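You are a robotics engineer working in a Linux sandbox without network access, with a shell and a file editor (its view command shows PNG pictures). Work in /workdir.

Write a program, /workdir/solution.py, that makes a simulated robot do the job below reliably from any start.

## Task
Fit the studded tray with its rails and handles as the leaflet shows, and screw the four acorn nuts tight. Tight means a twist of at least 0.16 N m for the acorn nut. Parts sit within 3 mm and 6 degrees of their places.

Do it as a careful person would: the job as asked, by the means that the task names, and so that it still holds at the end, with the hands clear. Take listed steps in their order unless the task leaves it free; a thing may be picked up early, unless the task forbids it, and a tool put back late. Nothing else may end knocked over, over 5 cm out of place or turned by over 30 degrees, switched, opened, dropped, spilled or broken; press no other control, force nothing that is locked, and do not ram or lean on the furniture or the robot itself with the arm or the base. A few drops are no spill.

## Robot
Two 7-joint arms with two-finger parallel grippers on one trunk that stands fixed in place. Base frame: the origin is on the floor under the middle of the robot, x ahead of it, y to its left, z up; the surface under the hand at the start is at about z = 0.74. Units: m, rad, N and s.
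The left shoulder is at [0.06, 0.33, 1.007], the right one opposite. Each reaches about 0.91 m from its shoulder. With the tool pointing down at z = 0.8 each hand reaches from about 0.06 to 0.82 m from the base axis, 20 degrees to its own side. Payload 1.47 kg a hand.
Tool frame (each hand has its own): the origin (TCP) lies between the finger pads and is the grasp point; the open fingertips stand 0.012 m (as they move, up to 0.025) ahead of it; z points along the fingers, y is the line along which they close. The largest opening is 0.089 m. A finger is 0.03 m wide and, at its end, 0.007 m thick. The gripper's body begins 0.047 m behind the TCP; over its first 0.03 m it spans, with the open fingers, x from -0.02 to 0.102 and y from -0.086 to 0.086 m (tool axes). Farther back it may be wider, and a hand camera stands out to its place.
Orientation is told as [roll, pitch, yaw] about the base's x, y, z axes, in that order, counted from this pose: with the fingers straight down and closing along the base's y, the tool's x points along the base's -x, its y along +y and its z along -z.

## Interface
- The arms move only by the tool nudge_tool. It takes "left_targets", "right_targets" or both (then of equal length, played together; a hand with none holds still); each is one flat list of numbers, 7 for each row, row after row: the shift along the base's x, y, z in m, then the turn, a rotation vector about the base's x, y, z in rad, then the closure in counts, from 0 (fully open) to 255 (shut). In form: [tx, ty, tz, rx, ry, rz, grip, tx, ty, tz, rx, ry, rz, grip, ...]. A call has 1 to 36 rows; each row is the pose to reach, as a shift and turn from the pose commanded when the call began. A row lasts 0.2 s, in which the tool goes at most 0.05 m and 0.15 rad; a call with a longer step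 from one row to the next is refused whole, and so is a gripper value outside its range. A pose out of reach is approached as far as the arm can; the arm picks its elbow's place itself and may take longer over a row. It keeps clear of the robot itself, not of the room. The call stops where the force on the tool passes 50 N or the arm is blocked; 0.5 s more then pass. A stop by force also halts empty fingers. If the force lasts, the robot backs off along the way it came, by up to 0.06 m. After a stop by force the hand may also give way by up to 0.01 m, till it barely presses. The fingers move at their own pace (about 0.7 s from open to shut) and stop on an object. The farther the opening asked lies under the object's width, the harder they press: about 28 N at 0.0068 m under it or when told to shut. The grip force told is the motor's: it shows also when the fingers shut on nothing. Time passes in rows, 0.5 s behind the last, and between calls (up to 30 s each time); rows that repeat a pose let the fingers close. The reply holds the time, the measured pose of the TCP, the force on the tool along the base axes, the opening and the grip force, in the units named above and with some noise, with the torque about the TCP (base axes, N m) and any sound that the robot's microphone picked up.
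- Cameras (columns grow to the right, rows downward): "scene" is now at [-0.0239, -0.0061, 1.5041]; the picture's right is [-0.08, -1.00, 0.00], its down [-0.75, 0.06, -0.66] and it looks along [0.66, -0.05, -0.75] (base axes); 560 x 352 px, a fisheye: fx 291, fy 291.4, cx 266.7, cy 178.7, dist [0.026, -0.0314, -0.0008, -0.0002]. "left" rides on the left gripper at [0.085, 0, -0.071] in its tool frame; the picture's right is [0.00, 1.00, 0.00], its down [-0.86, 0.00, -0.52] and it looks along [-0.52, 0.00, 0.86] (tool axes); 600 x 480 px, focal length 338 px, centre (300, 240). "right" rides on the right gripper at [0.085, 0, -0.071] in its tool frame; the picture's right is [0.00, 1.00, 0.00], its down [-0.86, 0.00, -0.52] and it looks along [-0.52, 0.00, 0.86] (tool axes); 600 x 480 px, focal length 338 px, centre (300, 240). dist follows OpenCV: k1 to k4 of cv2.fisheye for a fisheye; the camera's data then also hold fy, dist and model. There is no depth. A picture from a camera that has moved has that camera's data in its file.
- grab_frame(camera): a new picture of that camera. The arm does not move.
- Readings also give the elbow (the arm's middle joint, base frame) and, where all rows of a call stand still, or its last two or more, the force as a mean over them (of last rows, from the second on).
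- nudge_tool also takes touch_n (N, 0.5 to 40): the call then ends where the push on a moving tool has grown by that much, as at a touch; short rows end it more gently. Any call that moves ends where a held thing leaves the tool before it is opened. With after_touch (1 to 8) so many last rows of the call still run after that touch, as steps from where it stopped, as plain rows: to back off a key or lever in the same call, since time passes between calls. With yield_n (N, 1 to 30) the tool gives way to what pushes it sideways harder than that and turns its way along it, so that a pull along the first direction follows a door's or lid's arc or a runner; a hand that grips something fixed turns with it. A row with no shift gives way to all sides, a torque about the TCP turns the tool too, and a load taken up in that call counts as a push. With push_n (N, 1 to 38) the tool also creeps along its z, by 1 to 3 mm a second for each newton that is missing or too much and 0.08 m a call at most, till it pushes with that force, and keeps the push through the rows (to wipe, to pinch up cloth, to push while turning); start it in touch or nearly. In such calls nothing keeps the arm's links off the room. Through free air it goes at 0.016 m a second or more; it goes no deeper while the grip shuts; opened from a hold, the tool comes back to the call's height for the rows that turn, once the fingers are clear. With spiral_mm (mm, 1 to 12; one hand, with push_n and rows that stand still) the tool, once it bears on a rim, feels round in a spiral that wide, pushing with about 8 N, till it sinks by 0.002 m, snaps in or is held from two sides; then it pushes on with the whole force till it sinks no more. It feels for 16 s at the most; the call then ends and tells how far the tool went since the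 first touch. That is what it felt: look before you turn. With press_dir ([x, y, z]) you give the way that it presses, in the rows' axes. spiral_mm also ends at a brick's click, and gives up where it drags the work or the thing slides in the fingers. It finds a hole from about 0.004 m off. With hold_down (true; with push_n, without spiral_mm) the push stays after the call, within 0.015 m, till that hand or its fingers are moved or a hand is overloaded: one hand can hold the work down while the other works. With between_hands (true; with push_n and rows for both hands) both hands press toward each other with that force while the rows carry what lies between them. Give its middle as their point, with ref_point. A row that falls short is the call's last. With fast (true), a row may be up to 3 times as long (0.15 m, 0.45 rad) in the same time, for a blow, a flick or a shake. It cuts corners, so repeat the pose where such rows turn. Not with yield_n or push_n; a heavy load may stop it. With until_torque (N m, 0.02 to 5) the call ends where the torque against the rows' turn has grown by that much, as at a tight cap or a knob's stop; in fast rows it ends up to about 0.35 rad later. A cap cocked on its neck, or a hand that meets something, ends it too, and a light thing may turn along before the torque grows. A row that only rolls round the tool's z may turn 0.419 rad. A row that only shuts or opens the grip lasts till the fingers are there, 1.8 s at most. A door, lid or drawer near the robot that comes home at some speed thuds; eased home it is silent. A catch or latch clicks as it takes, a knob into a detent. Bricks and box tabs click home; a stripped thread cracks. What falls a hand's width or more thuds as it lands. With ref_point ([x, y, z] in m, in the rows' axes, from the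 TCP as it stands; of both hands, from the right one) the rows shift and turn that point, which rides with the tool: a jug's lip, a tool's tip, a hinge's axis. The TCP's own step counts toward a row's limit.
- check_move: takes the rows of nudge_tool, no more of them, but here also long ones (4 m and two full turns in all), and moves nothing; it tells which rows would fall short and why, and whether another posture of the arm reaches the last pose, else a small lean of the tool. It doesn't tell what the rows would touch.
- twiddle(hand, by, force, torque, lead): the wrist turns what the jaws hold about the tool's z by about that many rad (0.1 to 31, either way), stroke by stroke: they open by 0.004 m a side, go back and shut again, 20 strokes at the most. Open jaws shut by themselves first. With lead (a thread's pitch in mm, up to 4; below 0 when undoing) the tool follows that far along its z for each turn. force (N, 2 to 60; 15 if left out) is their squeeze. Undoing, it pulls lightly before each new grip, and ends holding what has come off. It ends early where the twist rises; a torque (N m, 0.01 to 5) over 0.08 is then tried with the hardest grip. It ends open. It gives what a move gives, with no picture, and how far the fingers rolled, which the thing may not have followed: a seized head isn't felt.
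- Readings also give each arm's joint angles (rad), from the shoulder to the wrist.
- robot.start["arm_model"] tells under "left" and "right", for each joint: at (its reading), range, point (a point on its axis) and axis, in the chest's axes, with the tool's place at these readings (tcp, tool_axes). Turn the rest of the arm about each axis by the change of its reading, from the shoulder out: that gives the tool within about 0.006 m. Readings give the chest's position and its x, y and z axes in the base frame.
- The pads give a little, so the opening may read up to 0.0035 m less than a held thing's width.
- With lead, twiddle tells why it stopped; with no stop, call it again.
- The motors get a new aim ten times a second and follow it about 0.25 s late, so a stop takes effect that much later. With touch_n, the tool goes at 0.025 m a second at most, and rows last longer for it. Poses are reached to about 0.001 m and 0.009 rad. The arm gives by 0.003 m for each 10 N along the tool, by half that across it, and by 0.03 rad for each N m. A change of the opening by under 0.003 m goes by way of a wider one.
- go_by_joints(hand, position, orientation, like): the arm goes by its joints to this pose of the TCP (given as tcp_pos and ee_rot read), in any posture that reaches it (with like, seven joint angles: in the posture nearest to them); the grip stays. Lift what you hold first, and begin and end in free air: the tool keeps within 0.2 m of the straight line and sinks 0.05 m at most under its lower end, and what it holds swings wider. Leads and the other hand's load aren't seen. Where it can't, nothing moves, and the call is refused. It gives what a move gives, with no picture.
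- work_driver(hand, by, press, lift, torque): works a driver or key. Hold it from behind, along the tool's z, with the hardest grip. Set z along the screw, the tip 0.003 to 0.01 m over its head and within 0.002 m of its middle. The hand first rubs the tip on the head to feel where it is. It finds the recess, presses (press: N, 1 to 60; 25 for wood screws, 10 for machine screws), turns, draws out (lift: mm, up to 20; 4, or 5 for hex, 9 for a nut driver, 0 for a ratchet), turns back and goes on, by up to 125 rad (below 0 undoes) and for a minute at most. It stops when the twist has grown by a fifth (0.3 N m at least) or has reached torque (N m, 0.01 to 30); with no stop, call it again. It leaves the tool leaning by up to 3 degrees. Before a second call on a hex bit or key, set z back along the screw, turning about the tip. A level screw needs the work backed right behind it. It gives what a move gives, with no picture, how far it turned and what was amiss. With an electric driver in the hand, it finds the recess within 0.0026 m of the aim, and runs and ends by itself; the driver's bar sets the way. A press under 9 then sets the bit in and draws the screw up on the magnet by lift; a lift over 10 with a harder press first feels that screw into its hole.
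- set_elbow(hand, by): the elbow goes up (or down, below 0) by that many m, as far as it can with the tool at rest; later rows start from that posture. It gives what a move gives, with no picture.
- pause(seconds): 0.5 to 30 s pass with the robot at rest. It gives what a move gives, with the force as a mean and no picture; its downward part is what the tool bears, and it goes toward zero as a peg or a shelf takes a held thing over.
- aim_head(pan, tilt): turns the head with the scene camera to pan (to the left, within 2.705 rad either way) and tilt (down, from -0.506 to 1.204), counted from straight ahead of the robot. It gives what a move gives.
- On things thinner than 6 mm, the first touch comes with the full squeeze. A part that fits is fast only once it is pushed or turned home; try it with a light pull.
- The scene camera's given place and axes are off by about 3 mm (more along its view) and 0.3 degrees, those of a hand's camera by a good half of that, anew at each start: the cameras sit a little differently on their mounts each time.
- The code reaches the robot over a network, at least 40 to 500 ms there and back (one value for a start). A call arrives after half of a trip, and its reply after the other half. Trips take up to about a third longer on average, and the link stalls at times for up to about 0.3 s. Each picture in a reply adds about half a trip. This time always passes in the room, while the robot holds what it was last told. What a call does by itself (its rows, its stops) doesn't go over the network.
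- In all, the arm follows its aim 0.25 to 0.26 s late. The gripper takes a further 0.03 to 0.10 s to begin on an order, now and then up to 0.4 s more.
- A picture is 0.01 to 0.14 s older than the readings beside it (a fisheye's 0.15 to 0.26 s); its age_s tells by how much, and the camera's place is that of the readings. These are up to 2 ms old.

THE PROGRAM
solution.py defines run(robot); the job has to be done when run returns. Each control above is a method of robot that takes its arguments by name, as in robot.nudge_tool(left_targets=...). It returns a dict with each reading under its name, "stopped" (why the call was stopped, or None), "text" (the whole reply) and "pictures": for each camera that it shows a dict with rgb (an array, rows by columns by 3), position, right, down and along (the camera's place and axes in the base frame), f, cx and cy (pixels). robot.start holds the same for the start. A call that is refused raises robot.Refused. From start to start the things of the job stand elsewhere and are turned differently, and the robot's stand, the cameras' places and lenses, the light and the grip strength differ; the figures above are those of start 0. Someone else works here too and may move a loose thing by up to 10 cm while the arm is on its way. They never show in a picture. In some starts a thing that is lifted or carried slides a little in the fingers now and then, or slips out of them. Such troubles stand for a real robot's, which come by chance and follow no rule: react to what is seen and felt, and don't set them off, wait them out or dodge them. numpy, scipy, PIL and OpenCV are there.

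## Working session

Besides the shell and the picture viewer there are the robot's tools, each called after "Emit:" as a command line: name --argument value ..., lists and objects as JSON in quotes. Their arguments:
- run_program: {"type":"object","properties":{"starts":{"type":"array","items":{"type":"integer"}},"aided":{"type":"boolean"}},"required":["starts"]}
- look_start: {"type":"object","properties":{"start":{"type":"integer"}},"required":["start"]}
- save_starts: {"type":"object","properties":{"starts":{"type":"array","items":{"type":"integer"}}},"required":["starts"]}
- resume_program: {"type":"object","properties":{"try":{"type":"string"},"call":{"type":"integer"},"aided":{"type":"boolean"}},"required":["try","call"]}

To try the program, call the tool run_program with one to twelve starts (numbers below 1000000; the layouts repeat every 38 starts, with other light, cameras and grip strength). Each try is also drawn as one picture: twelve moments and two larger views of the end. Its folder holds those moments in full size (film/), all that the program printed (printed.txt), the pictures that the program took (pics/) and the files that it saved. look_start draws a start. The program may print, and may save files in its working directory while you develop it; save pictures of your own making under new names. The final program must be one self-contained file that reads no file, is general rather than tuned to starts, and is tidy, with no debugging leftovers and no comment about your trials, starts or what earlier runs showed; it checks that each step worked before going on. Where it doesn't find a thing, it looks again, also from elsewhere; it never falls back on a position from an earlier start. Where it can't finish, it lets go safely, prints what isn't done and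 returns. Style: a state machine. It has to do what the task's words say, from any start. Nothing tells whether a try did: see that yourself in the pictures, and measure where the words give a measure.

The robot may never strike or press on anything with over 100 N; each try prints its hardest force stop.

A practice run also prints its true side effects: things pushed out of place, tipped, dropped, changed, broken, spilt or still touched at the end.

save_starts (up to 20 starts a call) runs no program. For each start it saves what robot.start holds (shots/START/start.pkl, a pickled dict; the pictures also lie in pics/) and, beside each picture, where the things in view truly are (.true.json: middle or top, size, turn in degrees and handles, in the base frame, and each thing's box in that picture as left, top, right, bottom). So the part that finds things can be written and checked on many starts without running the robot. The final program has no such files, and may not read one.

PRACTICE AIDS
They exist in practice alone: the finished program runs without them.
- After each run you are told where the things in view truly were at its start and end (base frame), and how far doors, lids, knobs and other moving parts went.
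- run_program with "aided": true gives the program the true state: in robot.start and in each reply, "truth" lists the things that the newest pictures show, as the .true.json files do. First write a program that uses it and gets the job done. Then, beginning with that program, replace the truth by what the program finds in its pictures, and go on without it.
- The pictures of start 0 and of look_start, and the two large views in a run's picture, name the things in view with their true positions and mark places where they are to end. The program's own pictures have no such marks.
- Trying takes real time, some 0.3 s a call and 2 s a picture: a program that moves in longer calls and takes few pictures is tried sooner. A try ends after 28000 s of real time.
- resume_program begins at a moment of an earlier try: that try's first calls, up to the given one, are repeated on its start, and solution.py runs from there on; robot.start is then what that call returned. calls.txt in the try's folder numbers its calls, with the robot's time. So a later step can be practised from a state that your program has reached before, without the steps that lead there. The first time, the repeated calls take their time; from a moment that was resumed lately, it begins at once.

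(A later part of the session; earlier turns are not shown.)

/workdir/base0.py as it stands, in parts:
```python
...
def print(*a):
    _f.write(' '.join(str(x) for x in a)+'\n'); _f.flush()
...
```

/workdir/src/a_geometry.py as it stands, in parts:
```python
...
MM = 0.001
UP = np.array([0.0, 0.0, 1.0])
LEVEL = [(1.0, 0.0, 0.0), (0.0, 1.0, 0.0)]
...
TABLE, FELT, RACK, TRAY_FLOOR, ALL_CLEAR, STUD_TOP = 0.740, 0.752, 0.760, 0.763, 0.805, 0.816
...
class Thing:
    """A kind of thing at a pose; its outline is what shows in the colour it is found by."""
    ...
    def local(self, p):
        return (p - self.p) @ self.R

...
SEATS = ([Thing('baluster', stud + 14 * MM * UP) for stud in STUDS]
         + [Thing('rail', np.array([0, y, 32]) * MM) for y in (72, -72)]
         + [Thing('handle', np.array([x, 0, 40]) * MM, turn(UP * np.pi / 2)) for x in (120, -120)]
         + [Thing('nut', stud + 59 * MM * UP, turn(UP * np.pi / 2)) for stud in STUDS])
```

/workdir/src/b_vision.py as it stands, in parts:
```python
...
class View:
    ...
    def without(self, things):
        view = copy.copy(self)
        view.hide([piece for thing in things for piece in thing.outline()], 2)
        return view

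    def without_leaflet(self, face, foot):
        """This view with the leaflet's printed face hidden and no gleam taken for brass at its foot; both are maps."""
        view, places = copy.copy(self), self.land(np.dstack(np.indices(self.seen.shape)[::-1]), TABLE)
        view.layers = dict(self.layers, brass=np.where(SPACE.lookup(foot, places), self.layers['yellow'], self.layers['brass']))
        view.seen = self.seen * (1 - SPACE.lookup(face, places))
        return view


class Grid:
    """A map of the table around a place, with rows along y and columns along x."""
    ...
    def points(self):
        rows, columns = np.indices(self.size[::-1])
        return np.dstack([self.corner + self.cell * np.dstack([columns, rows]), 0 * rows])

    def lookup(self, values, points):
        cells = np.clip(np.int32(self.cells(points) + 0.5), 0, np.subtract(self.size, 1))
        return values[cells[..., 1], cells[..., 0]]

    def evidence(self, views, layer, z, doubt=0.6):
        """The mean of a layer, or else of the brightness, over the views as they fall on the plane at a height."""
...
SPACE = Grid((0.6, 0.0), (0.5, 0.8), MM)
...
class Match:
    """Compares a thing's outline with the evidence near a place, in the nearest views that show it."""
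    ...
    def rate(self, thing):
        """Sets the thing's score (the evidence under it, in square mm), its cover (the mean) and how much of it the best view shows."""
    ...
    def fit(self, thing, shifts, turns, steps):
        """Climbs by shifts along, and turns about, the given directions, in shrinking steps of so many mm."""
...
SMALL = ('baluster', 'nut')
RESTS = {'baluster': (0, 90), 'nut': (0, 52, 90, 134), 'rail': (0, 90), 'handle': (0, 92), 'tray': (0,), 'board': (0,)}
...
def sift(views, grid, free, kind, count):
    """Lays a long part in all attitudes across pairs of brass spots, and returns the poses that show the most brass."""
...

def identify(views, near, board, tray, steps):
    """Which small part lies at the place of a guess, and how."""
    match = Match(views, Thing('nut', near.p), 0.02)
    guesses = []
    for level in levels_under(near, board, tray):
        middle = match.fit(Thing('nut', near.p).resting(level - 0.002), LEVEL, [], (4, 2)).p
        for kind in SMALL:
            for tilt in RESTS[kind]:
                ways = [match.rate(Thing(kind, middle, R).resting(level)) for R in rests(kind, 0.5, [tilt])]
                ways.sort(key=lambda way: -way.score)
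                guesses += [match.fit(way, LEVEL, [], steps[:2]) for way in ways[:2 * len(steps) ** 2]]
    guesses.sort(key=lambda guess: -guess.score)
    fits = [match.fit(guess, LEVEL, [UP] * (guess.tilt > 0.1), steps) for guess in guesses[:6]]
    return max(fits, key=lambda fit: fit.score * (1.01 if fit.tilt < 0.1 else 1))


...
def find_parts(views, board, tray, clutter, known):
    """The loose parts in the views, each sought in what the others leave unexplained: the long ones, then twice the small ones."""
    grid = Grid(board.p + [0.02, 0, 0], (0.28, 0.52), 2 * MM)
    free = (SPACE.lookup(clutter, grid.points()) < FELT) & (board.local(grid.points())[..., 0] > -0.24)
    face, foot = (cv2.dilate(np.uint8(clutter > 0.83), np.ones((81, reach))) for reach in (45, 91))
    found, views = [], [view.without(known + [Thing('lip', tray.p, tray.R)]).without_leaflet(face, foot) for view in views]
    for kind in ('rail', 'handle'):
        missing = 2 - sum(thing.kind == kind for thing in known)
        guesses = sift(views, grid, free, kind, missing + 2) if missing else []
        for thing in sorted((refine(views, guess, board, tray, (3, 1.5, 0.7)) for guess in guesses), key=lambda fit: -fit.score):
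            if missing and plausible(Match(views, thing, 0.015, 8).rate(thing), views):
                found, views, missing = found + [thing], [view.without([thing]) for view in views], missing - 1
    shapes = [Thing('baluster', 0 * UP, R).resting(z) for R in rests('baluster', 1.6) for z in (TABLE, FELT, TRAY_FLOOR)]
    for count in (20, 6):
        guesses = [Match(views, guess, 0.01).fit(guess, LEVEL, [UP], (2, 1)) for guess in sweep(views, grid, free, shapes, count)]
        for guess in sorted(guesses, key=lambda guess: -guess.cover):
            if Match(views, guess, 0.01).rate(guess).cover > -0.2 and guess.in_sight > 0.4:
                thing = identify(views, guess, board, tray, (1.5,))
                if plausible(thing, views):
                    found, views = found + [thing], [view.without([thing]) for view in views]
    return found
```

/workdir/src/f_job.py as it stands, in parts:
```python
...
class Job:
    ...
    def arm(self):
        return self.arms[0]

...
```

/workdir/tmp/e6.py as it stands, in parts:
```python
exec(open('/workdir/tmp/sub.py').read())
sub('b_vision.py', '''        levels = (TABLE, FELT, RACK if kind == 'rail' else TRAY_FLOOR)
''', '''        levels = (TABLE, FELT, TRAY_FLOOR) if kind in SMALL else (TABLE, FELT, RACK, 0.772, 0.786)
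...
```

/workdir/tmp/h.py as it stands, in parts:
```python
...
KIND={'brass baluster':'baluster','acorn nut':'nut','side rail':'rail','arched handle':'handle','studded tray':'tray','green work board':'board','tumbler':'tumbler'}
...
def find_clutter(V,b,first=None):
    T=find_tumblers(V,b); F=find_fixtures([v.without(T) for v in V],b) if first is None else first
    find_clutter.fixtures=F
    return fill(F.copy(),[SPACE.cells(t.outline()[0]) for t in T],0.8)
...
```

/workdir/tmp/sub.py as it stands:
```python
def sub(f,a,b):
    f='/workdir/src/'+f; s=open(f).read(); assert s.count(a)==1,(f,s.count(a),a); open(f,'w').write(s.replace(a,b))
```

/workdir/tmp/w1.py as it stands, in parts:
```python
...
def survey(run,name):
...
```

```bash
sleep 575; wc -l /workdir/tmp/all2.txt
```

```text
90 /workdir/tmp/all2.txt
```

```bash
sleep 420; cd /workdir; wc -l tmp/all2.txt; grep -E 'MISSED|WRONG|EXTRA|Error' tmp/all2.txt | cut -c1-230
```

```text
120 tmp/all2.txt
024_start27 020 38s n=13 min sight 1.00 EXTRA baluster c0.50 s1.00 (0.596 0.238) | EXTRA baluster c0.42 s1.00 (0.594 0.172) | WRONG baluster t90 c0.41 for side rail t180 | EXTRA baluster c0.43 s1.00 (0.593 0.020) | EXTRA baluster 
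024_start28 020 36s n=14 min sight 1.00 EXTRA baluster c0.55 s1.00 (0.590 0.092) | WRONG baluster t90 c0.45 for side rail t0 | EXTRA baluster c0.46 s1.00 (0.591 -0.128) | EXTRA baluster c0.45 s1.00 (0.590 0.029) | EXTRA baluster c
024_start28 022 27s n=8 min sight 1.00 WRONG nut t134 c0.68 for acorn nut t0
024_start28 025 28s n=7 min sight 1.00 MISSED side rail [0.583, -0.019, 0.763] t33
024_start28 027 27s n=7 min sight 1.00 MISSED side rail [0.583, -0.019, 0.763] t33
024_start29 020 29s n=14 min sight 1.00 EXTRA baluster c0.64 s1.00 (0.679 -0.129) | EXTRA baluster c0.61 s1.00 (0.678 0.087) | EXTRA baluster c0.55 s1.00 (0.678 0.051) | EXTRA baluster c0.44 s1.00 (0.678 -0.093) | WRONG baluster t
024_start27 065 11s n=4 min sight 1.00 WRONG nut t0 c0.74 for acorn nut t90
024_start29 032 26s n=10 min sight 1.00 EXTRA handle c0.44 s1.00 (0.472 0.038) | EXTRA baluster c0.40 s0.84 (0.476 -0.125) | EXTRA baluster c0.41 s1.00 (0.471 0.048) | EXTRA baluster c0.30 s0.77 (0.471 0.020) | EXTRA baluster c0.2
024_start27 076 11s n=4 min sight 1.00 WRONG nut t0 c0.65 for acorn nut t90
024_start33 001 30s n=13 min sight 1.00 EXTRA baluster c0.43 s1.00 (0.887 0.290)
024_start33 018 27s n=10 min sight 1.00 EXTRA baluster c0.40 s0.75 (0.904 0.293)
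024_start29 040 26s n=8 min sight 1.00 EXTRA handle c0.49 s1.00 (0.471 0.043) | EXTRA handle c0.49 s1.00 (0.480 -0.049) | EXTRA baluster c0.42 s1.00 (0.475 0.049) | EXTRA baluster c0.34 s0.99 (0.478 -0.063) | MISSED arched handle 
024_start33 025 31s n=13 min sight 1.00 EXTRA baluster c0.45 s1.00 (0.607 0.163) | EXTRA baluster c0.33 s1.00 (0.609 0.033) | EXTRA baluster c0.37 s1.00 (0.609 0.208) | EXTRA baluster c0.37 s0.74 (0.608 0.179) | EXTRA baluster c0.
024_start29 058 19s n=5 min sight 0.65 MISSED arched handle [0.464, -0.223, 0.76] t92
024_start29 062 18s n=5 min sight 0.60 WRONG nut t134 c0.70 for acorn nut t0 | MISSED arched handle [0.464, -0.222, 0.76] t92
024_start29 067 17s n=5 min sight 0.99 WRONG nut t134 c0.63 for acorn nut t0
024_start33 040 15s n=7 min sight 1.00 EXTRA baluster c0.23 s0.65 (0.893 0.295)
024_start33 047 23s n=5 min sight 1.00 MISSED arched handle [0.589, 0.051, 0.824] t0
024_start34 033 24s n=13 min sight 1.00 EXTRA baluster c0.66 s1.00 (0.603 -0.006) | EXTRA baluster c0.58 s1.00 (0.593 0.026) | EXTRA baluster c0.46 s1.00 (0.553 0.163) | WRONG baluster t90 c0.45 for side rail t2 | EXTRA baluster c
024_start35 023 26s n=14 min sight 1.00 EXTRA baluster c0.43 s1.00 (0.553 0.130) | EXTRA baluster c0.49 s1.00 (0.553 -0.031) | EXTRA baluster c0.49 s1.00 (0.553 0.189) | WRONG baluster t90 c0.36 for side rail t0 | EXTRA baluster c
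024_start34 072 11s n=4 min sight 1.00 WRONG nut t0 c0.71 for acorn nut t135
024_start34 075 12s n=4 min sight 1.00 WRONG nut t134 c0.67 for acorn nut t90
024_start35 077 11s n=4 min sight 1.00 WRONG nut t0 c0.76 for acorn nut t135
024_start35 089 12s n=4 min sight 1.00 WRONG nut t0 c0.70 for acorn nut t135
024_start37 008 36s n=12 min sight 1.00 EXTRA nut c0.30 s1.00 (0.797 0.378)
024_start44 001 35s n=12 min sight 1.00 WRONG nut t52 c0.80 for acorn nut t135
024_start44 002 29s n=12 min sight 1.00 WRONG nut t52 c0.82 for acorn nut t135
024_start44 024 32s n=8 min sight 1.00 WRONG nut t90 c0.84 for acorn nut t135
024_start37 028 31s n=8 min sight 1.00 WRONG nut t134 c0.63 for acorn nut t0
024_start37 035 25s n=12 min sight 0.91 EXTRA baluster c0.76 s1.00 (0.569 0.071) | EXTRA baluster c0.59 s0.84 (0.388 0.119) | EXTRA baluster c0.47 s0.68 (0.468 0.100) | EXTRA baluster c0.48 s1.00 (0.536 0.080) | WRONG baluster t90
024_start37 037 31s n=8 min sight 0.82 EXTRA nut c0.68 s1.00 (0.666 -0.434)
024_start52 030 33s n=9 min sight 0.97 EXTRA baluster c0.24 s0.65 (0.945 0.158)
024_start37 060 14s n=5 min sight 1.00 WRONG nut t134 c0.64 for acorn nut t0 | EXTRA baluster c0.22 s0.74 (0.348 -0.064) | MISSED arched handle [0.332, 0.003, 0.781] t117
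024_start37 062 24s n=6 min sight 0.64 EXTRA baluster c0.27 s1.00 (0.772 0.304)
024_start52 040 30s n=7 min sight 0.70 WRONG rail t2 c0.56 for side rail t140
024_start52 065 21s n=6 min sight 1.00 EXTRA nut c0.31 s0.85 (0.680 -0.060)
024_start52 066 22s n=6 min sight 1.00 EXTRA baluster c0.21 s0.63 (0.941 0.156)
024_start58 022 36s n=10 min sight 1.00 EXTRA nut c0.31 s1.00 (0.832 -0.515)
021_start53 001 37s n=12 min sight 1.00 WRONG nut t134 c0.72 for acorn nut t0 | WRONG nut t134 c0.71 for acorn nut t0
```

```bash
cd /workdir; grep -n -B12 -A25 'kept 047' runs/024_start33/log.txt | cut -c1-170; grep -E '024_start29 (032|040|058|062)' tmp/all2.txt
```

```text
323-  plan left 2.76 gap 0.0235 lean [0. 0.] held [ 0.   0.  55.3] seat 7 [0.5922 0.0276 0.803 ] 0
324-== pick 1260.1000 left
325-  kept 046_hover call 648
326-  hover 0.61 0.64 1.00 [0.  0.5 0. ] pose [ 0.04   0.325 -0.023  1.986  0.007  0.831  0.01 ] ease 1.00
327-  gripped 0.0154 shift [-0.872  -0.      0.3296] [-0.2  0.5  0.7] 27.3
328-== carry 1274.4000 left
329-DROP handle row 11 of 14 at [0.5922 0.0276 0.8413] board [0.6145 0.13   0.752 ] width 0.0042
330-!!!! carry dropped
331-== recover 1282.0000 left
332-== choose 1284.4000 left
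333-== survey 1284.4000 left
334-  board 0.6136 [0.618 0.138 0.752]
335:  kept 047_survey call 693
336-  tray 3 3 121 31 shift 6.49 err -0.1 -0.7 0.0 tilt 0
337-  found nut 0 0.84 [0.4095 0.016  0.755 ] err -0.5 -1.0 0.0 tilt 0
338-  found nut 0 0.79 [ 0.469 -0.036  0.767] err -0.0 -1.0 0.0 tilt 0
339-  found handle 0 0.54 [ 0.5845 -0.0606  0.756 ] err -0.5 -0.6 0.0 tilt 0
340-  found nut 0 0.82 [ 0.7765 -0.09    0.767 ] err 0.5 -1.0 0.0 tilt 0
341-  found nut 0 0.76 [ 0.5675 -0.096   0.767 ] err 0.5 -0.0 0.0 tilt 0
342-== choose 1342.5000 right
343-== confirm 1342.5000 right
344-  tray 0 2 66 21 shift 0.44 err -0.3 -0.4 0.0 tilt 0
345-  confirm handle 7 -0.37 err 3.1 -23.6 0.0 tilt 0 empty [-0.58]
346-  kept 048_confirm call 703
347-!!!! confirm the handle is not on its seat
348-== recover 1364.3000 right
349-== choose 1364.3000 right
350-== survey 1364.3000 right
351-  board 0.6186 [0.617 0.137 0.752]
352-  kept 049_survey call 734
353-  tray 3 3 118 29 shift 4.59 err -0.1 -0.7 0.0 tilt 0
354-  found nut 0 0.83 [0.4095 0.016  0.755 ] err -0.5 -1.0 0.0 tilt 0
355-  found nut 0 0.77 [ 0.4685 -0.036   0.767 ] err -0.5 -1.0 0.0 tilt 0
356-  found handle 0 0.51 [ 0.5846 -0.0606  0.756 ] err -0.4 -0.6 0.0 tilt 0
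357-  found nut 0 0.80 [ 0.7765 -0.09    0.767 ] err 0.5 -1.0 0.0 tilt 0
358-  found nut 0 0.70 [ 0.5675 -0.096   0.767 ] err 0.5 0.0 0.0 tilt 0
359-  found handle 0 0.57 [0.5886 0.0513 0.8033] err -0.4 0.2 0.3 tilt 0
360-== choose 1422.9000 left
024_start29 032 26s n=10 min sight 1.00 EXTRA handle c0.44 s1.00 (0.472 0.038) | EXTRA baluster c0.40 s0.84 (0.476 -0.125) | EXTRA baluster c0.41 s1.00 (0.471 0.048) | EXTRA baluster c0.30 s0.77 (0.471 0.020) | EXTRA baluster c0.25 s1.00 (0.475 -0.083) | MISSED side rail [0.471, -0.008, 0.767] t0 | MISSED arched handle [0.485, -0.21, 0.777] t0
024_start29 040 26s n=8 min sight 1.00 EXTRA handle c0.49 s1.00 (0.471 0.043) | EXTRA handle c0.49 s1.00 (0.480 -0.049) | EXTRA baluster c0.42 s1.00 (0.475 0.049) | EXTRA baluster c0.34 s0.99 (0.478 -0.063) | MISSED arched handle [0.485, 0.17, 0.777] t0 | MISSED side rail [0.476, -0.004, 0.767] t0 | MISSED arched handle [0.485, -0.21, 0.777] t0
024_start29 058 19s n=5 min sight 0.65 MISSED arched handle [0.464, -0.223, 0.76] t92
024_start29 062 18s n=5 min sight 0.60 WRONG nut t134 c0.70 for acorn nut t0 | MISSED arched handle [0.464, -0.222, 0.76] t92
```

```bash
cd /workdir; grep -n -B6 -A14 'kept 058' runs/024_start29/log.txt | cut -c1-170; grep  '024_start29' tmp/all2.txt | cut -c1-150; grep -E '024_start(44|58|52)' tmp/all2.txt | cut -c1-200
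```

```text
421-== carry 1614.9000 right
422-== set_down 1628.6000 right
423-  set down [-0.6056 -0.628   0.0246] 0.0155
424-== choose 1633.1000 right
425-== survey 1633.1000 right
426-  board 0.6323 [ 0.525 -0.021  0.752]
427:  kept 058_survey call 924
428-  tray 3 3 121 31 shift 2.91 err 0.4 0.4 0.0 tilt 0
429-  found handle 92 0.32 [ 0.446  -0.2335  0.7609] err 0.1 0.1 0.2 tilt 92
430-  found nut 0 0.76 [ 0.3475 -0.1405  0.767 ] err 0.5 0.5 0.0 tilt 0
431-  found nut 0 0.73 [ 0.601  -0.2965  0.767 ] err 0.0 0.5 0.0 tilt 0
432-  found nut 0 0.83 [ 0.4855 -0.3315  0.755 ] err 1.5 0.5 0.0 tilt 0
433-  found nut 0 0.82 [ 0.3945 -0.3325  0.755 ] err 1.5 0.5 0.0 tilt 0
434-  found handle 156 0.66 [0.4881 0.0997 0.8053] err 0.1 0.1 -0.9 tilt 157
435-== choose 1690.1000 left
436-== inspect 1690.1000 left
437-  seen handle 92 0.75 [ 0.4463 -0.2333  0.7609] err 0.4 0.3 0.2 tilt 92 moved 0.4 3
438-  kept 059_inspect call 936
439-  plan left 1.72 gap 0.0235 lean [ 0.  -1.6] held [ 0.     38.2837 18.8817] seat 6 [0.4914 0.1153 0.803 ] 0
440-== pick 1724.4000 left
441-  kept 060_hover call 938
024_start29 001 26s n=12 min sight 1.00 
024_start29 020 29s n=14 min sight 1.00 EXTRA baluster c0.64 s1.00 (0.679 -0.129) | EXTRA baluster c0.61 s1.00 (0.678 0.087) | EXTRA baluster c0.55 s1
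024_start29 022 30s n=8 min sight 1.00 
024_start29 025 25s n=8 min sight 1.00 
024_start29 032 26s n=10 min sight 1.00 EXTRA handle c0.44 s1.00 (0.472 0.038) | EXTRA baluster c0.40 s0.84 (0.476 -0.125) | EXTRA baluster c0.41 s1.0
024_start29 034 27s n=7 min sight 1.00 
024_start29 037 30s n=7 min sight 1.00 
024_start29 040 26s n=8 min sight 1.00 EXTRA handle c0.49 s1.00 (0.471 0.043) | EXTRA handle c0.49 s1.00 (0.480 -0.049) | EXTRA baluster c0.42 s1.00 (
024_start29 042 20s n=7 min sight 1.00 
024_start29 049 21s n=6 min sight 0.53 
024_start29 052 21s n=6 min sight 0.54 
024_start29 058 19s n=5 min sight 0.65 MISSED arched handle [0.464, -0.223, 0.76] t92
024_start29 062 18s n=5 min sight 0.60 WRONG nut t134 c0.70 for acorn nut t0 | MISSED arched handle [0.464, -0.222, 0.76] t92
024_start29 067 17s n=5 min sight 0.99 WRONG nut t134 c0.63 for acorn nut t0
024_start29 068 15s n=5 min sight 0.59 
024_start29 069 19s n=5 min sight 1.00 
024_start44 001 35s n=12 min sight 1.00 WRONG nut t52 c0.80 for acorn nut t135
024_start44 002 29s n=12 min sight 1.00 WRONG nut t52 c0.82 for acorn nut t135
024_start44 021 33s n=8 min sight 1.00 
024_start44 024 32s n=8 min sight 1.00 WRONG nut t90 c0.84 for acorn nut t135
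024_start52 001 34s n=12 min sight 1.00 
024_start52 002 28s n=12 min sight 1.00 
024_start52 018 32s n=9 min sight 1.00 
024_start52 027 27s n=8 min sight 1.00 
024_start52 030 33s n=9 min sight 0.97 EXTRA baluster c0.24 s0.65 (0.945 0.158)
024_start52 037 32s n=7 min sight 1.00 
024_start52 040 30s n=7 min sight 0.70 WRONG rail t2 c0.56 for side rail t140
024_start52 047 29s n=7 min sight 0.99 
024_start52 054 27s n=6 min sight 1.00 
024_start52 057 25s n=6 min sight 1.00 
024_start58 001 33s n=12 min sight 1.00 
024_start52 064 24s n=5 min sight 1.00 
024_start52 065 21s n=6 min sight 1.00 EXTRA nut c0.31 s0.85 (0.680 -0.060)
024_start58 012 33s n=10 min sight 1.00 
024_start52 066 22s n=6 min sight 1.00 EXTRA baluster c0.21 s0.63 (0.941 0.156)
024_start52 067 20s n=5 min sight 1.00 
024_start58 014 36s n=10 min sight 1.00 
024_start58 022 36s n=10 min sight 1.00 EXTRA nut c0.31 s1.00 (0.832 -0.515)
024_start58 033 33s n=8 min sight 0.96 
024_start58 036 29s n=8 min sight 1.00 
024_start58 037 32s n=8 min sight 1.00 
```

```bash
cd /workdir; while pgrep xargs >/dev/null; do sleep 5; [ $SECONDS -gt 560 ] && break; done; wc -l tmp/all2.txt; grep -v '^024' tmp/all2.txt | cut -c1-230
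```

```text
122 tmp/all2.txt
021_start53 001 37s n=12 min sight 1.00 WRONG nut t134 c0.72 for acorn nut t0 | WRONG nut t134 c0.71 for acorn nut t0
021_start53 017 32s n=9 min sight 1.00 
021_start57 001 33s n=12 min sight 1.00 
021_start57 017 33s n=9 min sight 1.00 
```

```bash
cd /workdir; pgrep -af 'xargs|w1.py'; t0=$(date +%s); while pgrep -f w1.py >/dev/null; do sleep 5; [ $(( $(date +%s) - t0 )) -gt 560 ] && break; done; wc -l tmp/all2.txt; grep -v '^024' tmp/all2.txt | cut -c1-230
```

```text
22423 xargs -a tmp/jobs2.txt -P2 -n1 python tmp/w1.py
158 tmp/all2.txt
021_start53 001 37s n=12 min sight 1.00 WRONG nut t134 c0.72 for acorn nut t0 | WRONG nut t134 c0.71 for acorn nut t0
021_start53 017 32s n=9 min sight 1.00 
021_start57 001 33s n=12 min sight 1.00 
021_start57 017 33s n=9 min sight 1.00 
021_start58 001 35s n=12 min sight 1.00 
021_start58 020 28s n=9 min sight 1.00 WRONG rail t0 c0.35 for side rail t90 | EXTRA baluster c0.21 s0.70 (0.943 0.242)
021_start64 001 30s n=12 min sight 1.00 
021_start58 027 31s n=7 min sight 1.00 
021_start64 002 28s n=12 min sight 1.00 
021_start64 050 9s n=1 min sight 1.00 
021_start58 036 26s n=7 min sight 1.00 
021_start70 001 28s n=12 min sight 1.00 WRONG nut t134 c0.72 for acorn nut t0
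021_start74 001 35s n=12 min sight 1.00 WRONG nut t0 c0.73 for acorn nut t135
022_start53 001 34s n=12 min sight 1.00 WRONG nut t134 c0.72 for acorn nut t0 | WRONG nut t134 c0.76 for acorn nut t0
021_start74 017 34s n=8 min sight 1.00 EXTRA rail c0.70 s1.00 (0.733 -0.000) | MISSED brass baluster [0.739, 0.124, 0.766] t0 | MISSED side rail [0.733, -0.02, 0.764] t0
022_start53 030 23s n=6 min sight 1.00 
021_start74 018 31s n=9 min sight 1.00 WRONG nut t52 c0.70 for acorn nut t135
021_start74 061 11s n=1 min sight 1.00 WRONG nut t0 c0.87 for acorn nut t135
023_start11 001 37s n=12 min sight 0.90 WRONG nut t52 c0.87 for acorn nut t134
023_start16 001 36s n=12 min sight 1.00 
023_start11 028 25s n=5 min sight 1.00 WRONG baluster t90 c0.93 for acorn nut t134 | MISSED acorn nut [0.34, -0.28, 0.755] t0
023_start16 004 33s n=12 min sight 1.00 
023_start18 001 35s n=12 min sight 1.00 
023_start16 041 13s n=3 min sight 1.00 MISSED acorn nut [0.324, -0.114, 0.012] t135
023_start16 054 11s n=0 min sight 1.00 
023_start21 001 37s n=12 min sight 1.00 WRONG nut t134 c0.78 for acorn nut t0
023_start24 001 35s n=12 min sight 1.00 
023_start24 028 22s n=6 min sight 1.00 
023_start25 001 33s n=12 min sight 1.00 
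023_start3 001 33s n=12 min sight 1.00 WRONG nut t0 c0.75 for acorn nut t90
023_start44 001 36s n=12 min sight 1.00 WRONG nut t0 c0.87 for acorn nut t135
023_start44 002 30s n=13 min sight 1.00 EXTRA baluster c0.22 s0.67 (0.889 0.301)
023_start50 001 34s n=12 min sight 1.00 
023_start44 025 31s n=6 min sight 1.00 WRONG rail t90 c0.32 for side rail t47 | MISSED arched handle [0.589, 0.237, 0.777] t0
023_start50 009 33s n=11 min sight 1.00 
023_start50 016 31s n=10 min sight 1.00 
023_start44 026 36s n=6 min sight 1.00 WRONG rail t90 c0.25 for side rail t47 | MISSED arched handle [0.589, 0.237, 0.777] t0
023_start7 001 33s n=12 min sight 1.00 
```

```bash
cd /workdir; export OMP_NUM_THREADS=1; tail -4 tmp/all2.txt | cut -c1-200; grep -n -A9 'kept 025' runs/023_start44/log.txt | cut -c1-150; grep -n -A8 'kept 028' runs/023_start11/log.txt | cut -c1-150; cat > tmp/s8.py <<'EOF'
exec(open('/workdir/tmp/w1.py').read().split("if __name__")[0])
run,name,kind=sys.argv[1].split(':')
V,b,*_=survey(run,'001'); find_clutter(V,b); FX=find_clutter.fixtures
V,b,tr,known,truth=survey(run,name); H=find_clutter(V,b,FX)
print('board',b.p,'tray',tr.p,[ (t['name'],t['centre'],t['tilt']) for t in truth if KIND.get(t['name'])==kind])
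_r=refine; _p=plausible
def refine(views,guess,*a):
    t=_r(views,guess,*a); print('refine',guess.kind,guess.p,'%.0f'%np.degrees(guess.tilt),'->',t.p,'%.0f'%np.degrees(t.tilt),'%.0f %.2f'%(t.score,t.cover)); return t
def plausible(t,views):
    r=_p(t,views)
    if t.kind==kind:
        ba=Thing('barrel',t.p,t.R); print('plausible',t.kind,t.p,'%.0f %.2f %.2f'%(t.score,t.cover,t.in_sight),len(views),'%.2f'%Match(views,ba,0.01).rate(ba).cover,r)
    return r
F=find_parts(V,b,tr,H,known)
EOF
python tmp/s8.py 023_start44:025:handle; python tmp/s8.py 023_start11:028:nut | grep -v refine
```

```text
023_start50 016 31s n=10 min sight 1.00 
023_start44 026 36s n=6 min sight 1.00 WRONG rail t90 c0.25 for side rail t47 | MISSED arched handle [0.589, 0.237, 0.777] t0
023_start7 001 33s n=12 min sight 1.00 
023_start74 001 37s n=13 min sight 1.00 EXTRA baluster c0.80 s0.66 (0.923 -0.293) | WRONG nut t0 c0.72 for acorn nut t135
181:  kept 025_survey call 354
182-  tray 3 3 129 45 shift 7.66 err 0.5 -0.6 0.0 tilt 0
183-  found nut 134 0.86 [ 0.742  -0.294   0.7517] err 28.0 -152.0 -15.3 tilt 0
184-  found nut 0 0.76 [ 0.7145 -0.1435  0.767 ] err 0.5 -1.5 0.0 tilt 0
185-  found handle 0 0.38 [ 0.5865 -0.1925  0.756 ] err 0.5 -0.5 1.0 tilt 0
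186-  found nut 0 0.76 [ 0.4425 -0.2185  0.767 ] err -0.5 -1.5 0.0 tilt 0
187-  found nut 0 0.78 [ 0.517 -0.254  0.767] err 1.0 -2.0 0.0 tilt 0
188-  found handle 0 0.21 [0.5906 0.2368 0.7537] err 1.6 -0.2 -2.3 tilt 0
189-== choose 982.6000 right
190-!!!! choose no loose rail is in sight
170:  kept 028_survey call 321
171-  tray 3 3 127 38 shift 5.49 err 0.5 -0.5 0.0 tilt 0
172-  found nut 52 0.88 [ 0.343  -0.2585  0.7553] err 2.0 -2.5 3.3 tilt 134
173-  found handle 0 0.64 [0.3086 0.1178 0.756 ] err 0.6 -1.2 0.0 tilt 0
174-  found handle 0 0.48 [ 0.4354 -0.1106  0.756 ] err 0.4 -0.6 0.0 tilt 0
175-  found nut 0 0.69 [ 0.393  -0.1515  0.767 ] err 1.0 -1.5 0.0 tilt 0
176-  found nut 0 0.81 [ 0.301  -0.1785  0.767 ] err 1.0 -0.5 0.0 tilt 0
177-== choose 870.9000 left
178-== inspect 870.9000 left
board [0.6205 0.0465 0.752 ] tray [0.5815 0.0264 0.763 ] [('arched handle', [0.589, 0.237, 0.777], 0), ('arched handle', [0.586, -0.192, 0.776], 0)]
refine rail [0.8075 0.0515 0.752 ] 5 -> [0.8082 0.0443 0.7487] 90 5953 0.29
refine rail [0.5825 0.1035 0.784 ] 0 -> [0.5933 0.0987 0.7915] 2 424 0.45
refine rail [0.7955 0.0295 0.772 ] 2 -> [0.8035 0.045  0.7607] 90 5611 0.36
refine handle [ 0.5875 -0.1915  0.754 ] 0 -> [ 0.5871 -0.1927  0.756 ] 0 3148 0.38
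refine handle [ 0.4787 -0.2398  0.7426] 15 -> [ 0.465  -0.2836  0.7718] 116 862 0.21
refine handle [0.8835 0.4603 0.8308] 119 -> [0.8889 0.4724 0.7488] 92 0 0.00
refine handle [0.8786 0.4871 0.8364] 118 -> [0.9007 0.4906 0.8192] 119 27 0.02
plausible handle [ 0.5871 -0.1927  0.756 ] 3137 0.38 1.00 12 0.60 True
plausible handle [ 0.465  -0.2836  0.7718] -2284 -0.32 1.00 12 -0.98 False
plausible handle [0.9007 0.4906 0.8192] 19 0.01 1.00 12 0.92 False
plausible handle [0.8889 0.4724 0.7488] -7094 -0.99 1.00 12 0.96 False
board [0.4655 0.0795 0.752 ] tray [0.4355 0.0795 0.763 ] [('acorn nut', [0.3, -0.178, 0.767], 0), ('acorn nut', [0.392, -0.15, 0.767], 0), ('acorn nut', [0.34, -0.28, 0.755], 0), ('acorn nut', [0.341, -0.256, 0.752], 134)]
plausible nut [ 0.301  -0.1785  0.767 ] 2742 0.81 1.00 12 -0.19 True
plausible nut [ 0.393  -0.1515  0.767 ] 2238 0.71 1.00 12 -0.67 True
plausible nut [ 0.342 -0.281  0.755] 857 0.74 0.39 12 -0.88 False
plausible nut [ 0.341  -0.256   0.7553] 504 0.54 0.37 12 -0.57 False
```

```bash
cd /workdir; export OMP_NUM_THREADS=1; cat tmp/z1.py; python tmp/z1.py 023_start44 025 0.589 0.237 0.1 tmp/v.png
```

```text
# z1.py RUN NNN x y [half] : crops of all saved views around a place, with the loose parts known after
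exec(open('/workdir/tmp/h.py').read())
run,name=sys.argv[1:3]; P=np.array([float(sys.argv[3]),float(sys.argv[4]),0.775]); half=float(sys.argv[5]) if len(sys.argv)>5 else 0.14
D,V=saved_views(run,name); clock=D[-1]['read']['clock']
S,H=pk(f'/workdir/runs/{run}/states.pkl'); s=[x for x in S if x['clock']>=clock]; s=s[0] if s else S[-1]
L=[Thing(*t[:3]) for t in s['loose']]
V.sort(key=lambda v:-v.seen[tuple(np.clip(np.int32(v.project(P))[::-1],0,[479,599]))]*1+np.linalg.norm(v.project(P)-[300,200])/1000)
ims=[]
for v in V[:4]:
    h=int(half*v.f/np.linalg.norm(P-v.position)); im=zoomed(v,L,P,h,3); ims.append(cv2.resize(np.ascontiguousarray(im),(640,640),interpolation=cv2.INTER_AREA))
ims+=[0*ims[0]]*(-len(ims)%2)
Image.fromarray(np.vstack([np.hstack(ims[k:k+2]) for k in range(0,len(ims),2)])).save(sys.argv[6] if len(sys.argv)>6 else '/workdir/tmp/v.png')
```

View /workdir/tmp/v.png

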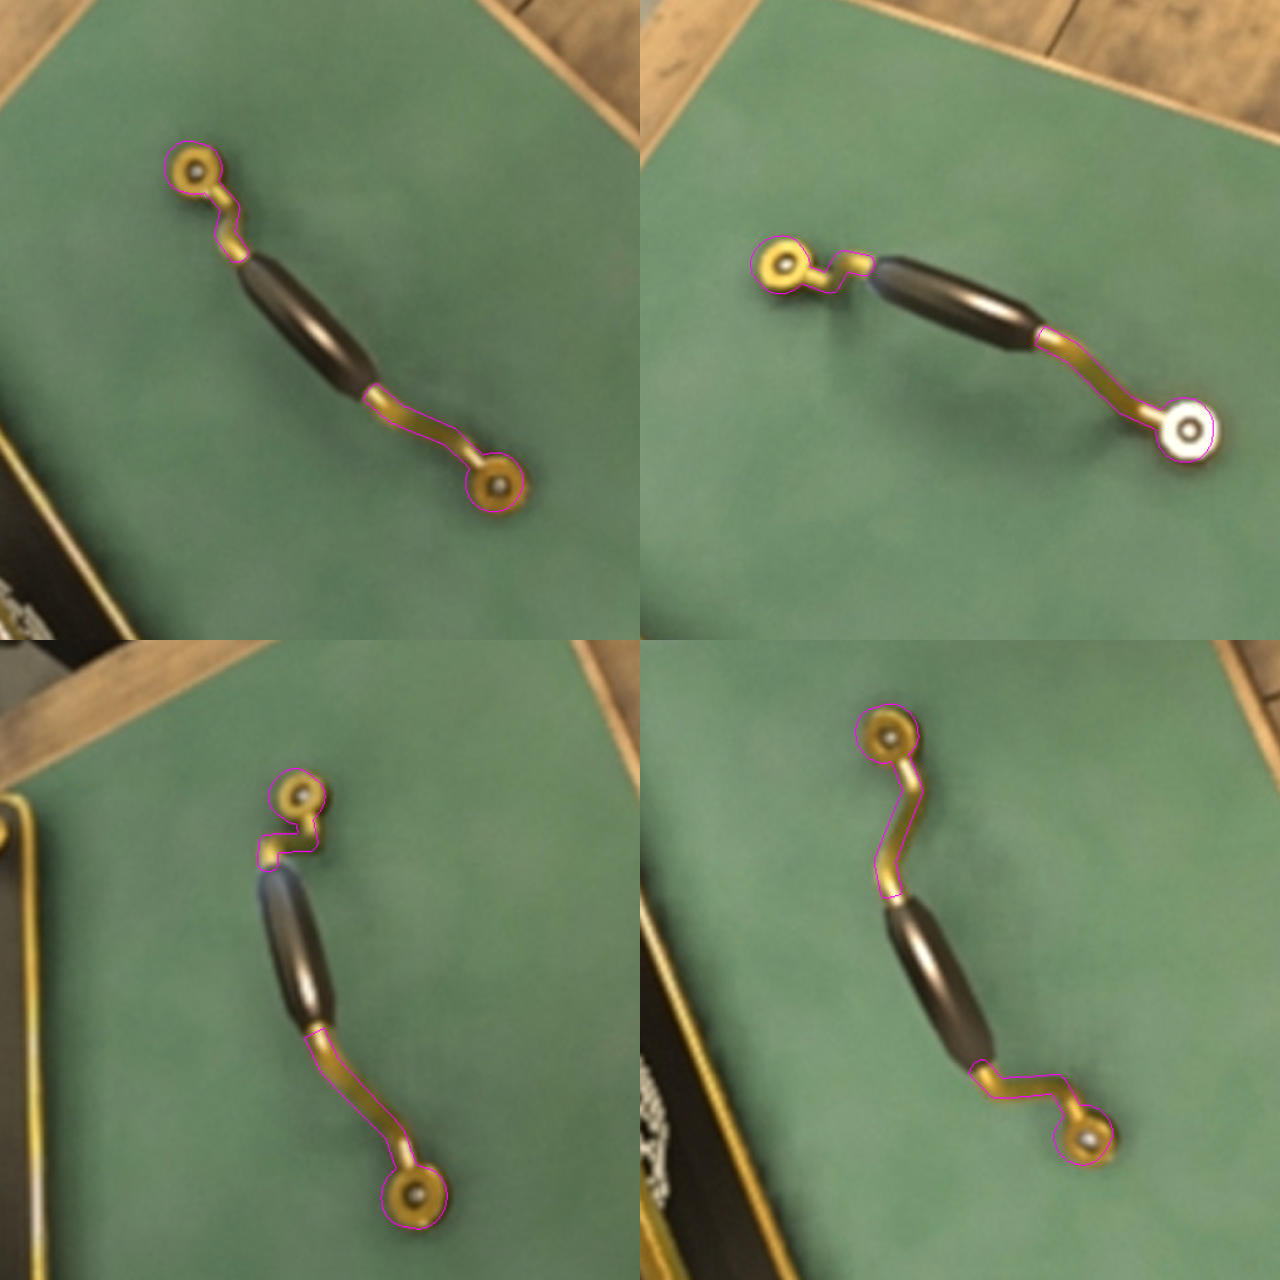

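```bash
cd /workdir; export OMP_NUM_THREADS=1; pkill xargs; pkill -f w1.py; python - <<'EOF'
exec(open('/workdir/tmp/sub.py').read())
sub('b_vision.py','''    for kind in ('rail', 'handle'):
        missing = 2 - sum(thing.kind == kind for thing in known)
        guesses = sift(views, grid, free, kind, missing + 2) if missing else []
        for thing in sorted((refine(views, guess, board, tray, (3, 1.5, 0.7)) for guess in guesses), key=lambda fit: -fit.score):
            if missing and plausible(Match(views, thing, 0.015, 8).rate(thing), views):
                found, views, missing = found + [thing], [view.without([thing]) for view in views], missing - 1
''','''    missing = collections.Counter(seat.kind for seat in SEATS) - collections.Counter(thing.kind for thing in known)
    for kind, spare in itertools.product(('rail', 'handle'), (1, 6)):
        guesses = sift(views, grid, free, kind, missing[kind] + spare) if missing[kind] else []
        for thing in sorted((refine(views, guess, board, tray, (3, 1.5, 0.7)) for guess in guesses), key=lambda fit: -fit.score):
            if missing[kind] and plausible(Match(views, thing, 0.015, 8).rate(thing), views):
                found, views = found + [thing], [view.without([thing]) for view in views]
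                missing[kind] -= 1
''')
sub('b_vision.py','''identify(views, guess, board, tray, (1.5,))''','''identify(views, guess, board, tray, (1.5,), SMALL if missing['baluster'] else ['nut'])''')
sub('b_vision.py','''def identify(views, near, board, tray, steps):''','''def identify(views, near, board, tray, steps, kinds=SMALL):''')
sub('b_vision.py','''        for kind in SMALL:
            for tilt in RESTS[kind]:''','''        for kind in kinds:
            for tilt in RESTS[kind]:''')
sub('b_vision.py','''spare in itertools.product(('rail', 'handle'), (1, 6))''','''spare in itertools.product(('rail', 'handle'), (2, 7))''')
EOF
printf '023_start44:001,025,026\n023_start11:028\n021_start74:017,018\n021_start58:020\n024_start33:018,040\n024_start52:030,066\n023_start74:001,017\n' | xargs -P2 -n1 python tmp/w1.py | cut -c1-250
```

```text
023_start11 028 25s n=6 min sight 0.79 WRONG nut t90 c0.84 for acorn nut t0
023_start44 001 37s n=12 min sight 1.00 WRONG nut t0 c0.87 for acorn nut t135
021_start74 017 31s n=9 min sight 1.00 
023_start44 025 45s n=6 min sight 1.00 WRONG rail t90 c0.33 for side rail t47 | MISSED arched handle [0.589, 0.237, 0.777] t0
021_start74 018 26s n=9 min sight 1.00 EXTRA rail c0.69 s1.00 (0.733 -0.001) | WRONG nut t52 c0.70 for acorn nut t135 | EXTRA baluster c0.65 s0.80 (0.734 -0.131) | MISSED brass baluster [0.739, 0.124, 0.766] t0 | MISSED side rail [0.733, -0.02, 0.764
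021_start58 020 22s n=8 min sight 1.00 WRONG rail t0 c0.34 for side rail t90
023_start44 026 40s n=6 min sight 1.00 WRONG rail t90 c0.25 for side rail t47 | MISSED arched handle [0.589, 0.237, 0.777] t0
024_start33 018 26s n=10 min sight 1.00 EXTRA baluster c0.40 s0.75 (0.904 0.293)
024_start52 030 26s n=8 min sight 0.99 
024_start33 040 19s n=6 min sight 1.00 
024_start52 066 18s n=5 min sight 1.00 
023_start74 001 29s n=13 min sight 1.00 EXTRA baluster c0.80 s0.66 (0.923 -0.293) | WRONG nut t0 c0.72 for acorn nut t135
023_start74 017 24s n=9 min sight 1.00 WRONG nut t0 c0.76 for acorn nut t90
```

```bash
cd /workdir; export OMP_NUM_THREADS=1; cat > tmp/s9.py <<'EOF'
exec(open('/workdir/tmp/w1.py').read().split("if __name__")[0])
def note(*a): print(*a)
run,name='023_start44','025'
V,b,*_=survey(run,'001'); find_clutter(V,b); FX=find_clutter.fixtures
V,b,tr,known,truth=survey(run,name); H=find_clutter(V,b,FX)
grid = Grid(b.p + [0.02, 0, 0], (0.28, 0.52), 2 * MM)
free = (SPACE.lookup(H, grid.points()) < FELT) & (b.local(grid.points())[..., 0] > -0.24)
face, foot = (cv2.dilate(np.uint8(H > 0.83), np.ones((81, reach))) for reach in (45, 91))
views=[view.without(known + [Thing('lip', tr.p, tr.R)]).without_leaflet(face, foot) for view in V]
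print([ (v.arm.name, np.round(v.arm.mount*1000,1)) for v in (V[0],V[-1])])
for g in sift(views,grid,free,'handle',9): print(g.p,'%.0f'%np.degrees(g.tilt))
ims=[np.uint8(127+127*grid.evidence(views,'brass',z,1.5)).T[::-1,::-1] for z in (0.756,0.776,0.792,0.83)]
cv2.imwrite('/workdir/tmp/v.png',cv2.resize(np.vstack([np.hstack(ims[:2]),np.hstack(ims[2:])]),None,fx=1.5,fy=1.5))
t=Thing('handle',[0.589,0.237,0.756],np.eye(3))
for hand in 'left','right':
    vs=[v for v in views if v.arm.name==hand]; m=Match(vs,t,0.02,8); f=m.fit(t,LEVEL+[UP],[UP],(2,1,0.5)); print(hand,len(m.patches),f.p,f.cover)
EOF
python tmp/s9.py; grep calibrated runs/023_start44/log.txt
```

```text
[('left', array([ 4.8,  1.5, -4.4, -5.7, 18.2,  2.1,  0. , -0.6, -2.1])), ('right', array([-0.6, -2. , -1.6,  3.4, -1.3,  1.6, -0. ,  0.7, -0.7]))]
   spots 1500 13487
[ 0.5862 -0.1919  0.7581] 5
[0.7955 0.0565 0.7716] 150
[ 0.8125 -0.0046  0.7424] 30
[ 0.4788 -0.2408  0.7426] 15
[0.8105 0.0304 0.7464] 30
[0.8819 0.4728 0.8328] 119
[0.8866 0.4902 0.8324] 118
[0.746  0.1191 0.7781] 132
[0.8105 0.0996 0.7464] 30
left 6 [0.593  0.2365 0.7515] 0.3533376006335901
right 2 [0.589  0.236  0.7555] 0.24771252298939778
  calibrated 404 491 err 0.2 -1.2 0.0 tilt 0 [-0.5822 -1.9921 -1.6259  3.4409 -1.2691  1.6376 -0.0254  0.6581 -0.7069] [ 4.8303  1.4867 -4.3943 -5.7077 18.2079  2.1265  0.033  -0.646  -2.1487]
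```

View /workdir/tmp/v.png

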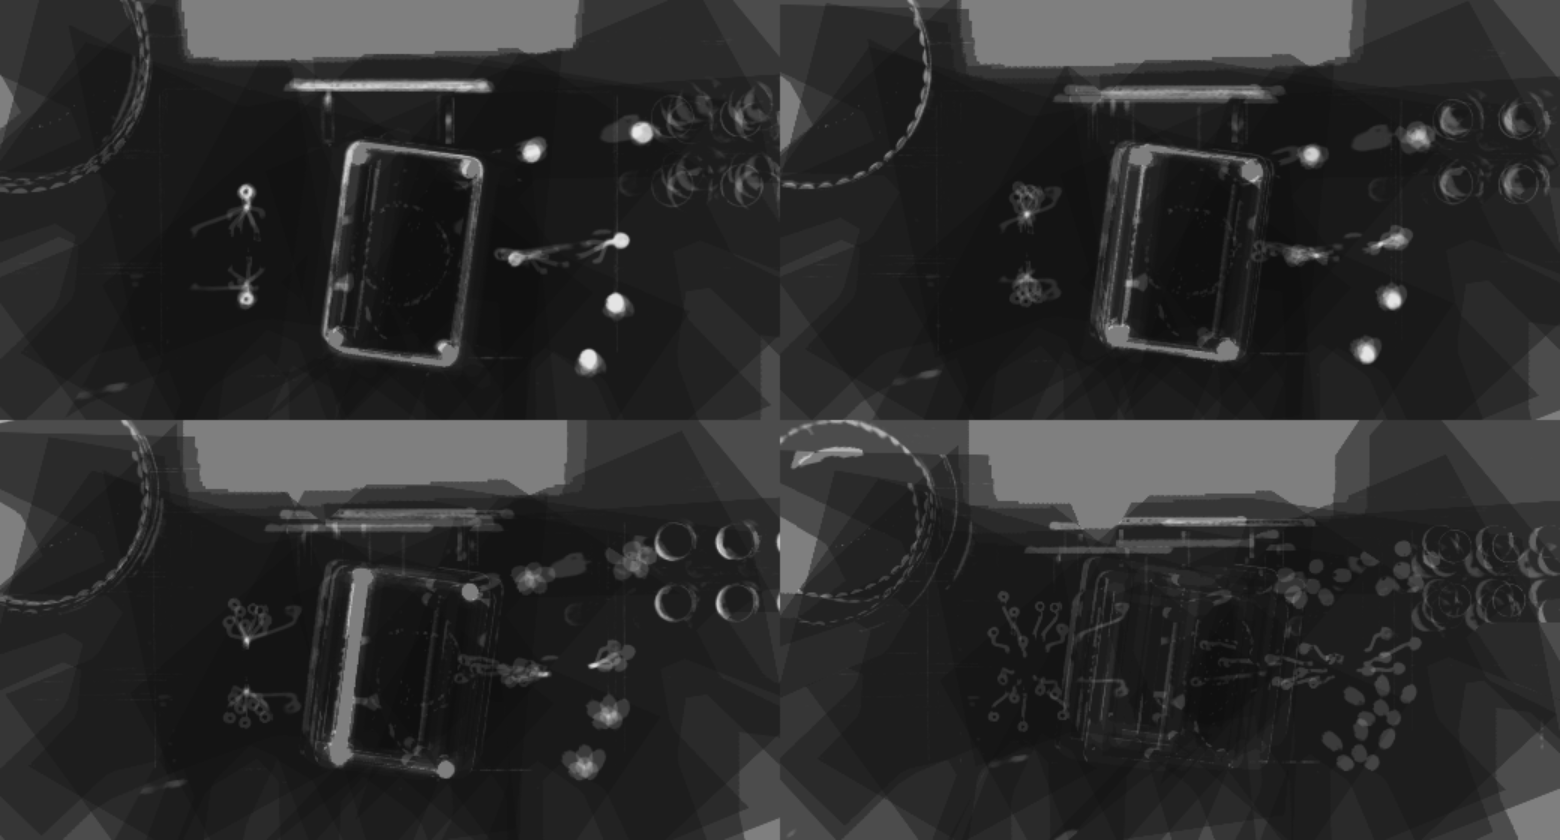

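```bash
cd /workdir; grep calibrated runs/02[0-4]*/log.txt | python -c "
import sys,re,numpy as np
for l in sys.stdin:
    run=l.split('/')[1]; n=re.findall(r'calibrated (\d+) (\d+)',l)[0]; A=[np.array(x.split(),float) for x in re.findall(r'\[([^\]]*)\]',l)]
    print(run,n,'%.2f'%(int(n[0])/int(n[1])),re.findall(r'err (\S+ \S+)',l),*['| %.1f %.1f %.1f'%(abs(a[:3]).max(),abs(a[3:6]).max(),abs(a[6:]).max()) for a in A])
"
```

```text
020_start0 ('515', '525') 0.98 ['0.5 0.8'] | 1.5 1.5 0.4 | 2.2 1.7 1.8
020_start1 ('500', '510') 0.98 ['-0.9 -0.2'] | 3.1 2.3 0.5 | 1.8 1.9 1.2
020_start13 ('508', '508') 1.00 ['-0.4 -0.7'] | 1.8 2.3 0.5 | 1.6 1.4 1.1
020_start22 ('524', '530') 0.99 ['0.7 0.4'] | 1.8 2.4 0.4 | 0.7 3.4 1.5
020_start30 ('498', '509') 0.98 ['-0.5 -0.5'] | 2.0 1.5 0.6 | 2.2 6.8 1.4
020_start8 ('548', '560') 0.98 ['0.5 -0.4'] | 2.0 3.5 0.7 | 2.1 3.2 1.0
021_start44 ('422', '493') 0.86 ['0.2 -1.2'] | 1.8 1.2 1.0 | 5.8 22.2 1.3
021_start46 ('544', '549') 0.99 ['0.7 0.4'] | 0.9 1.5 0.4 | 2.7 2.7 0.7
021_start47 ('447', '480') 0.93 ['0.8 0.7'] | 1.0 3.5 0.5 | 3.4 2.7 1.2
021_start48 ('538', '538') 1.00 ['-0.7 0.5'] | 1.3 1.3 0.3 | 2.1 1.0 0.4
021_start50 ('458', '502') 0.91 ['-1.0 0.2'] | 2.7 0.6 0.3 | 3.4 2.4 0.8
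021_start52 ('540', '542') 1.00 ['-0.4 0.5'] | 1.0 4.0 0.4 | 0.7 2.0 1.5
021_start53 ('516', '531') 0.97 ['-0.6 0.1'] | 0.9 4.0 0.7 | 2.0 3.2 1.0
021_start57 ('521', '541') 0.96 ['-0.5 -0.7'] | 0.9 4.2 0.5 | 1.5 2.2 0.7
021_start58 ('449', '471') 0.95 ['-0.2 0.3'] | 1.1 3.2 0.4 | 4.7 3.9 1.3
021_start64 ('522', '538') 0.97 ['0.1 -0.9'] | 2.0 0.7 0.6 | 3.1 1.7 1.3
021_start70 ('480', '501') 0.96 ['-0.7 -0.1'] | 2.8 3.3 0.4 | 1.2 6.6 0.6
021_start74 ('483', '503') 0.96 ['-0.4 -0.3'] | 3.8 2.8 0.5 | 1.2 5.0 1.1
022_start53 ('532', '533') 1.00 ['-0.5 0.1'] | 0.9 2.3 0.4 | 2.0 1.8 1.0
022_start70 ('503', '504') 1.00 ['-0.6 -0.2'] | 2.4 4.3 0.4 | 0.8 6.9 0.7
023_start11 ('422', '461') 0.92 ['0.3 -0.3'] | 4.2 2.2 0.5 | 1.7 1.9 0.9
023_start16 ('529', '531') 1.00 ['0.6 0.6'] | 1.2 0.9 0.8 | 2.5 2.3 1.1
023_start18 ('546', '550') 0.99 ['-0.7 -0.7'] | 0.5 1.4 0.5 | 1.9 1.8 1.8
023_start21 ('530', '532') 1.00 ['0.5 -0.7'] | 1.5 2.2 0.5 | 1.2 8.6 0.8
023_start24 ('541', '553') 0.98 ['-0.2 -0.5'] | 1.9 1.8 0.4 | 0.3 3.8 0.8
023_start25 ('504', '522') 0.97 ['-0.5 0.5'] | 3.6 1.7 0.8 | 1.4 0.8 1.9
023_start3 ('530', '545') 0.97 ['0.4 -0.3'] | 0.5 4.2 0.5 | 2.9 2.1 1.4
023_start44 ('404', '491') 0.82 ['0.2 -1.2'] | 2.0 3.4 0.7 | 4.8 18.2 2.1
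023_start50 ('462', '500') 0.92 ['-1.0 0.2'] | 2.9 0.3 0.3 | 3.5 2.9 0.7
023_start58 ('434', '470') 0.92 ['-0.1 0.3'] | 1.1 2.8 0.4 | 4.1 3.5 0.9
023_start7 ('519', '522') 0.99 ['0.4 -0.9'] | 1.0 2.2 0.5 | 1.6 4.0 1.8
023_start74 ('468', '504') 0.93 ['-0.4 -0.5'] | 3.4 2.4 0.5 | 1.2 5.0 1.3
024_start27 ('524', '533') 0.98 ['-0.6 -0.8'] | 1.2 3.6 0.4 | 3.1 2.5 1.8
024_start28 ('392', '453') 0.87 ['-0.4 0.8'] | 5.4 2.1 0.4 | 1.2 1.1 0.6
024_start29 ('497', '513') 0.97 ['0.3 0.2'] | 1.8 2.6 0.7 | 0.9 3.3 1.0
024_start33 ('518', '541') 0.96 ['-0.0 -0.5'] | 0.8 1.4 0.5 | 1.3 1.4 1.4
024_start34 ('473', '486') 0.97 ['-0.4 -0.2'] | 1.0 1.4 0.4 | 2.4 2.5 0.7
024_start35 ('501', '504') 0.99 ['0.8 -0.2'] | 3.1 1.0 0.6 | 2.1 2.6 1.5
024_start37 ('497', '532') 0.93 ['0.1 0.8'] | 1.1 2.7 0.5 | 1.6 2.9 0.5
024_start44 ('440', '503') 0.87 ['0.1 -1.1'] | 1.5 2.1 0.7 | 4.9 3.4 1.1
024_start52 ('531', '539') 0.99 ['-0.5 0.6'] | 0.7 2.6 0.4 | 0.7 1.4 1.4
024_start58 ('432', '448') 0.96 ['-0.2 0.2'] | 1.4 2.5 0.5 | 4.6 4.9 1.1
```

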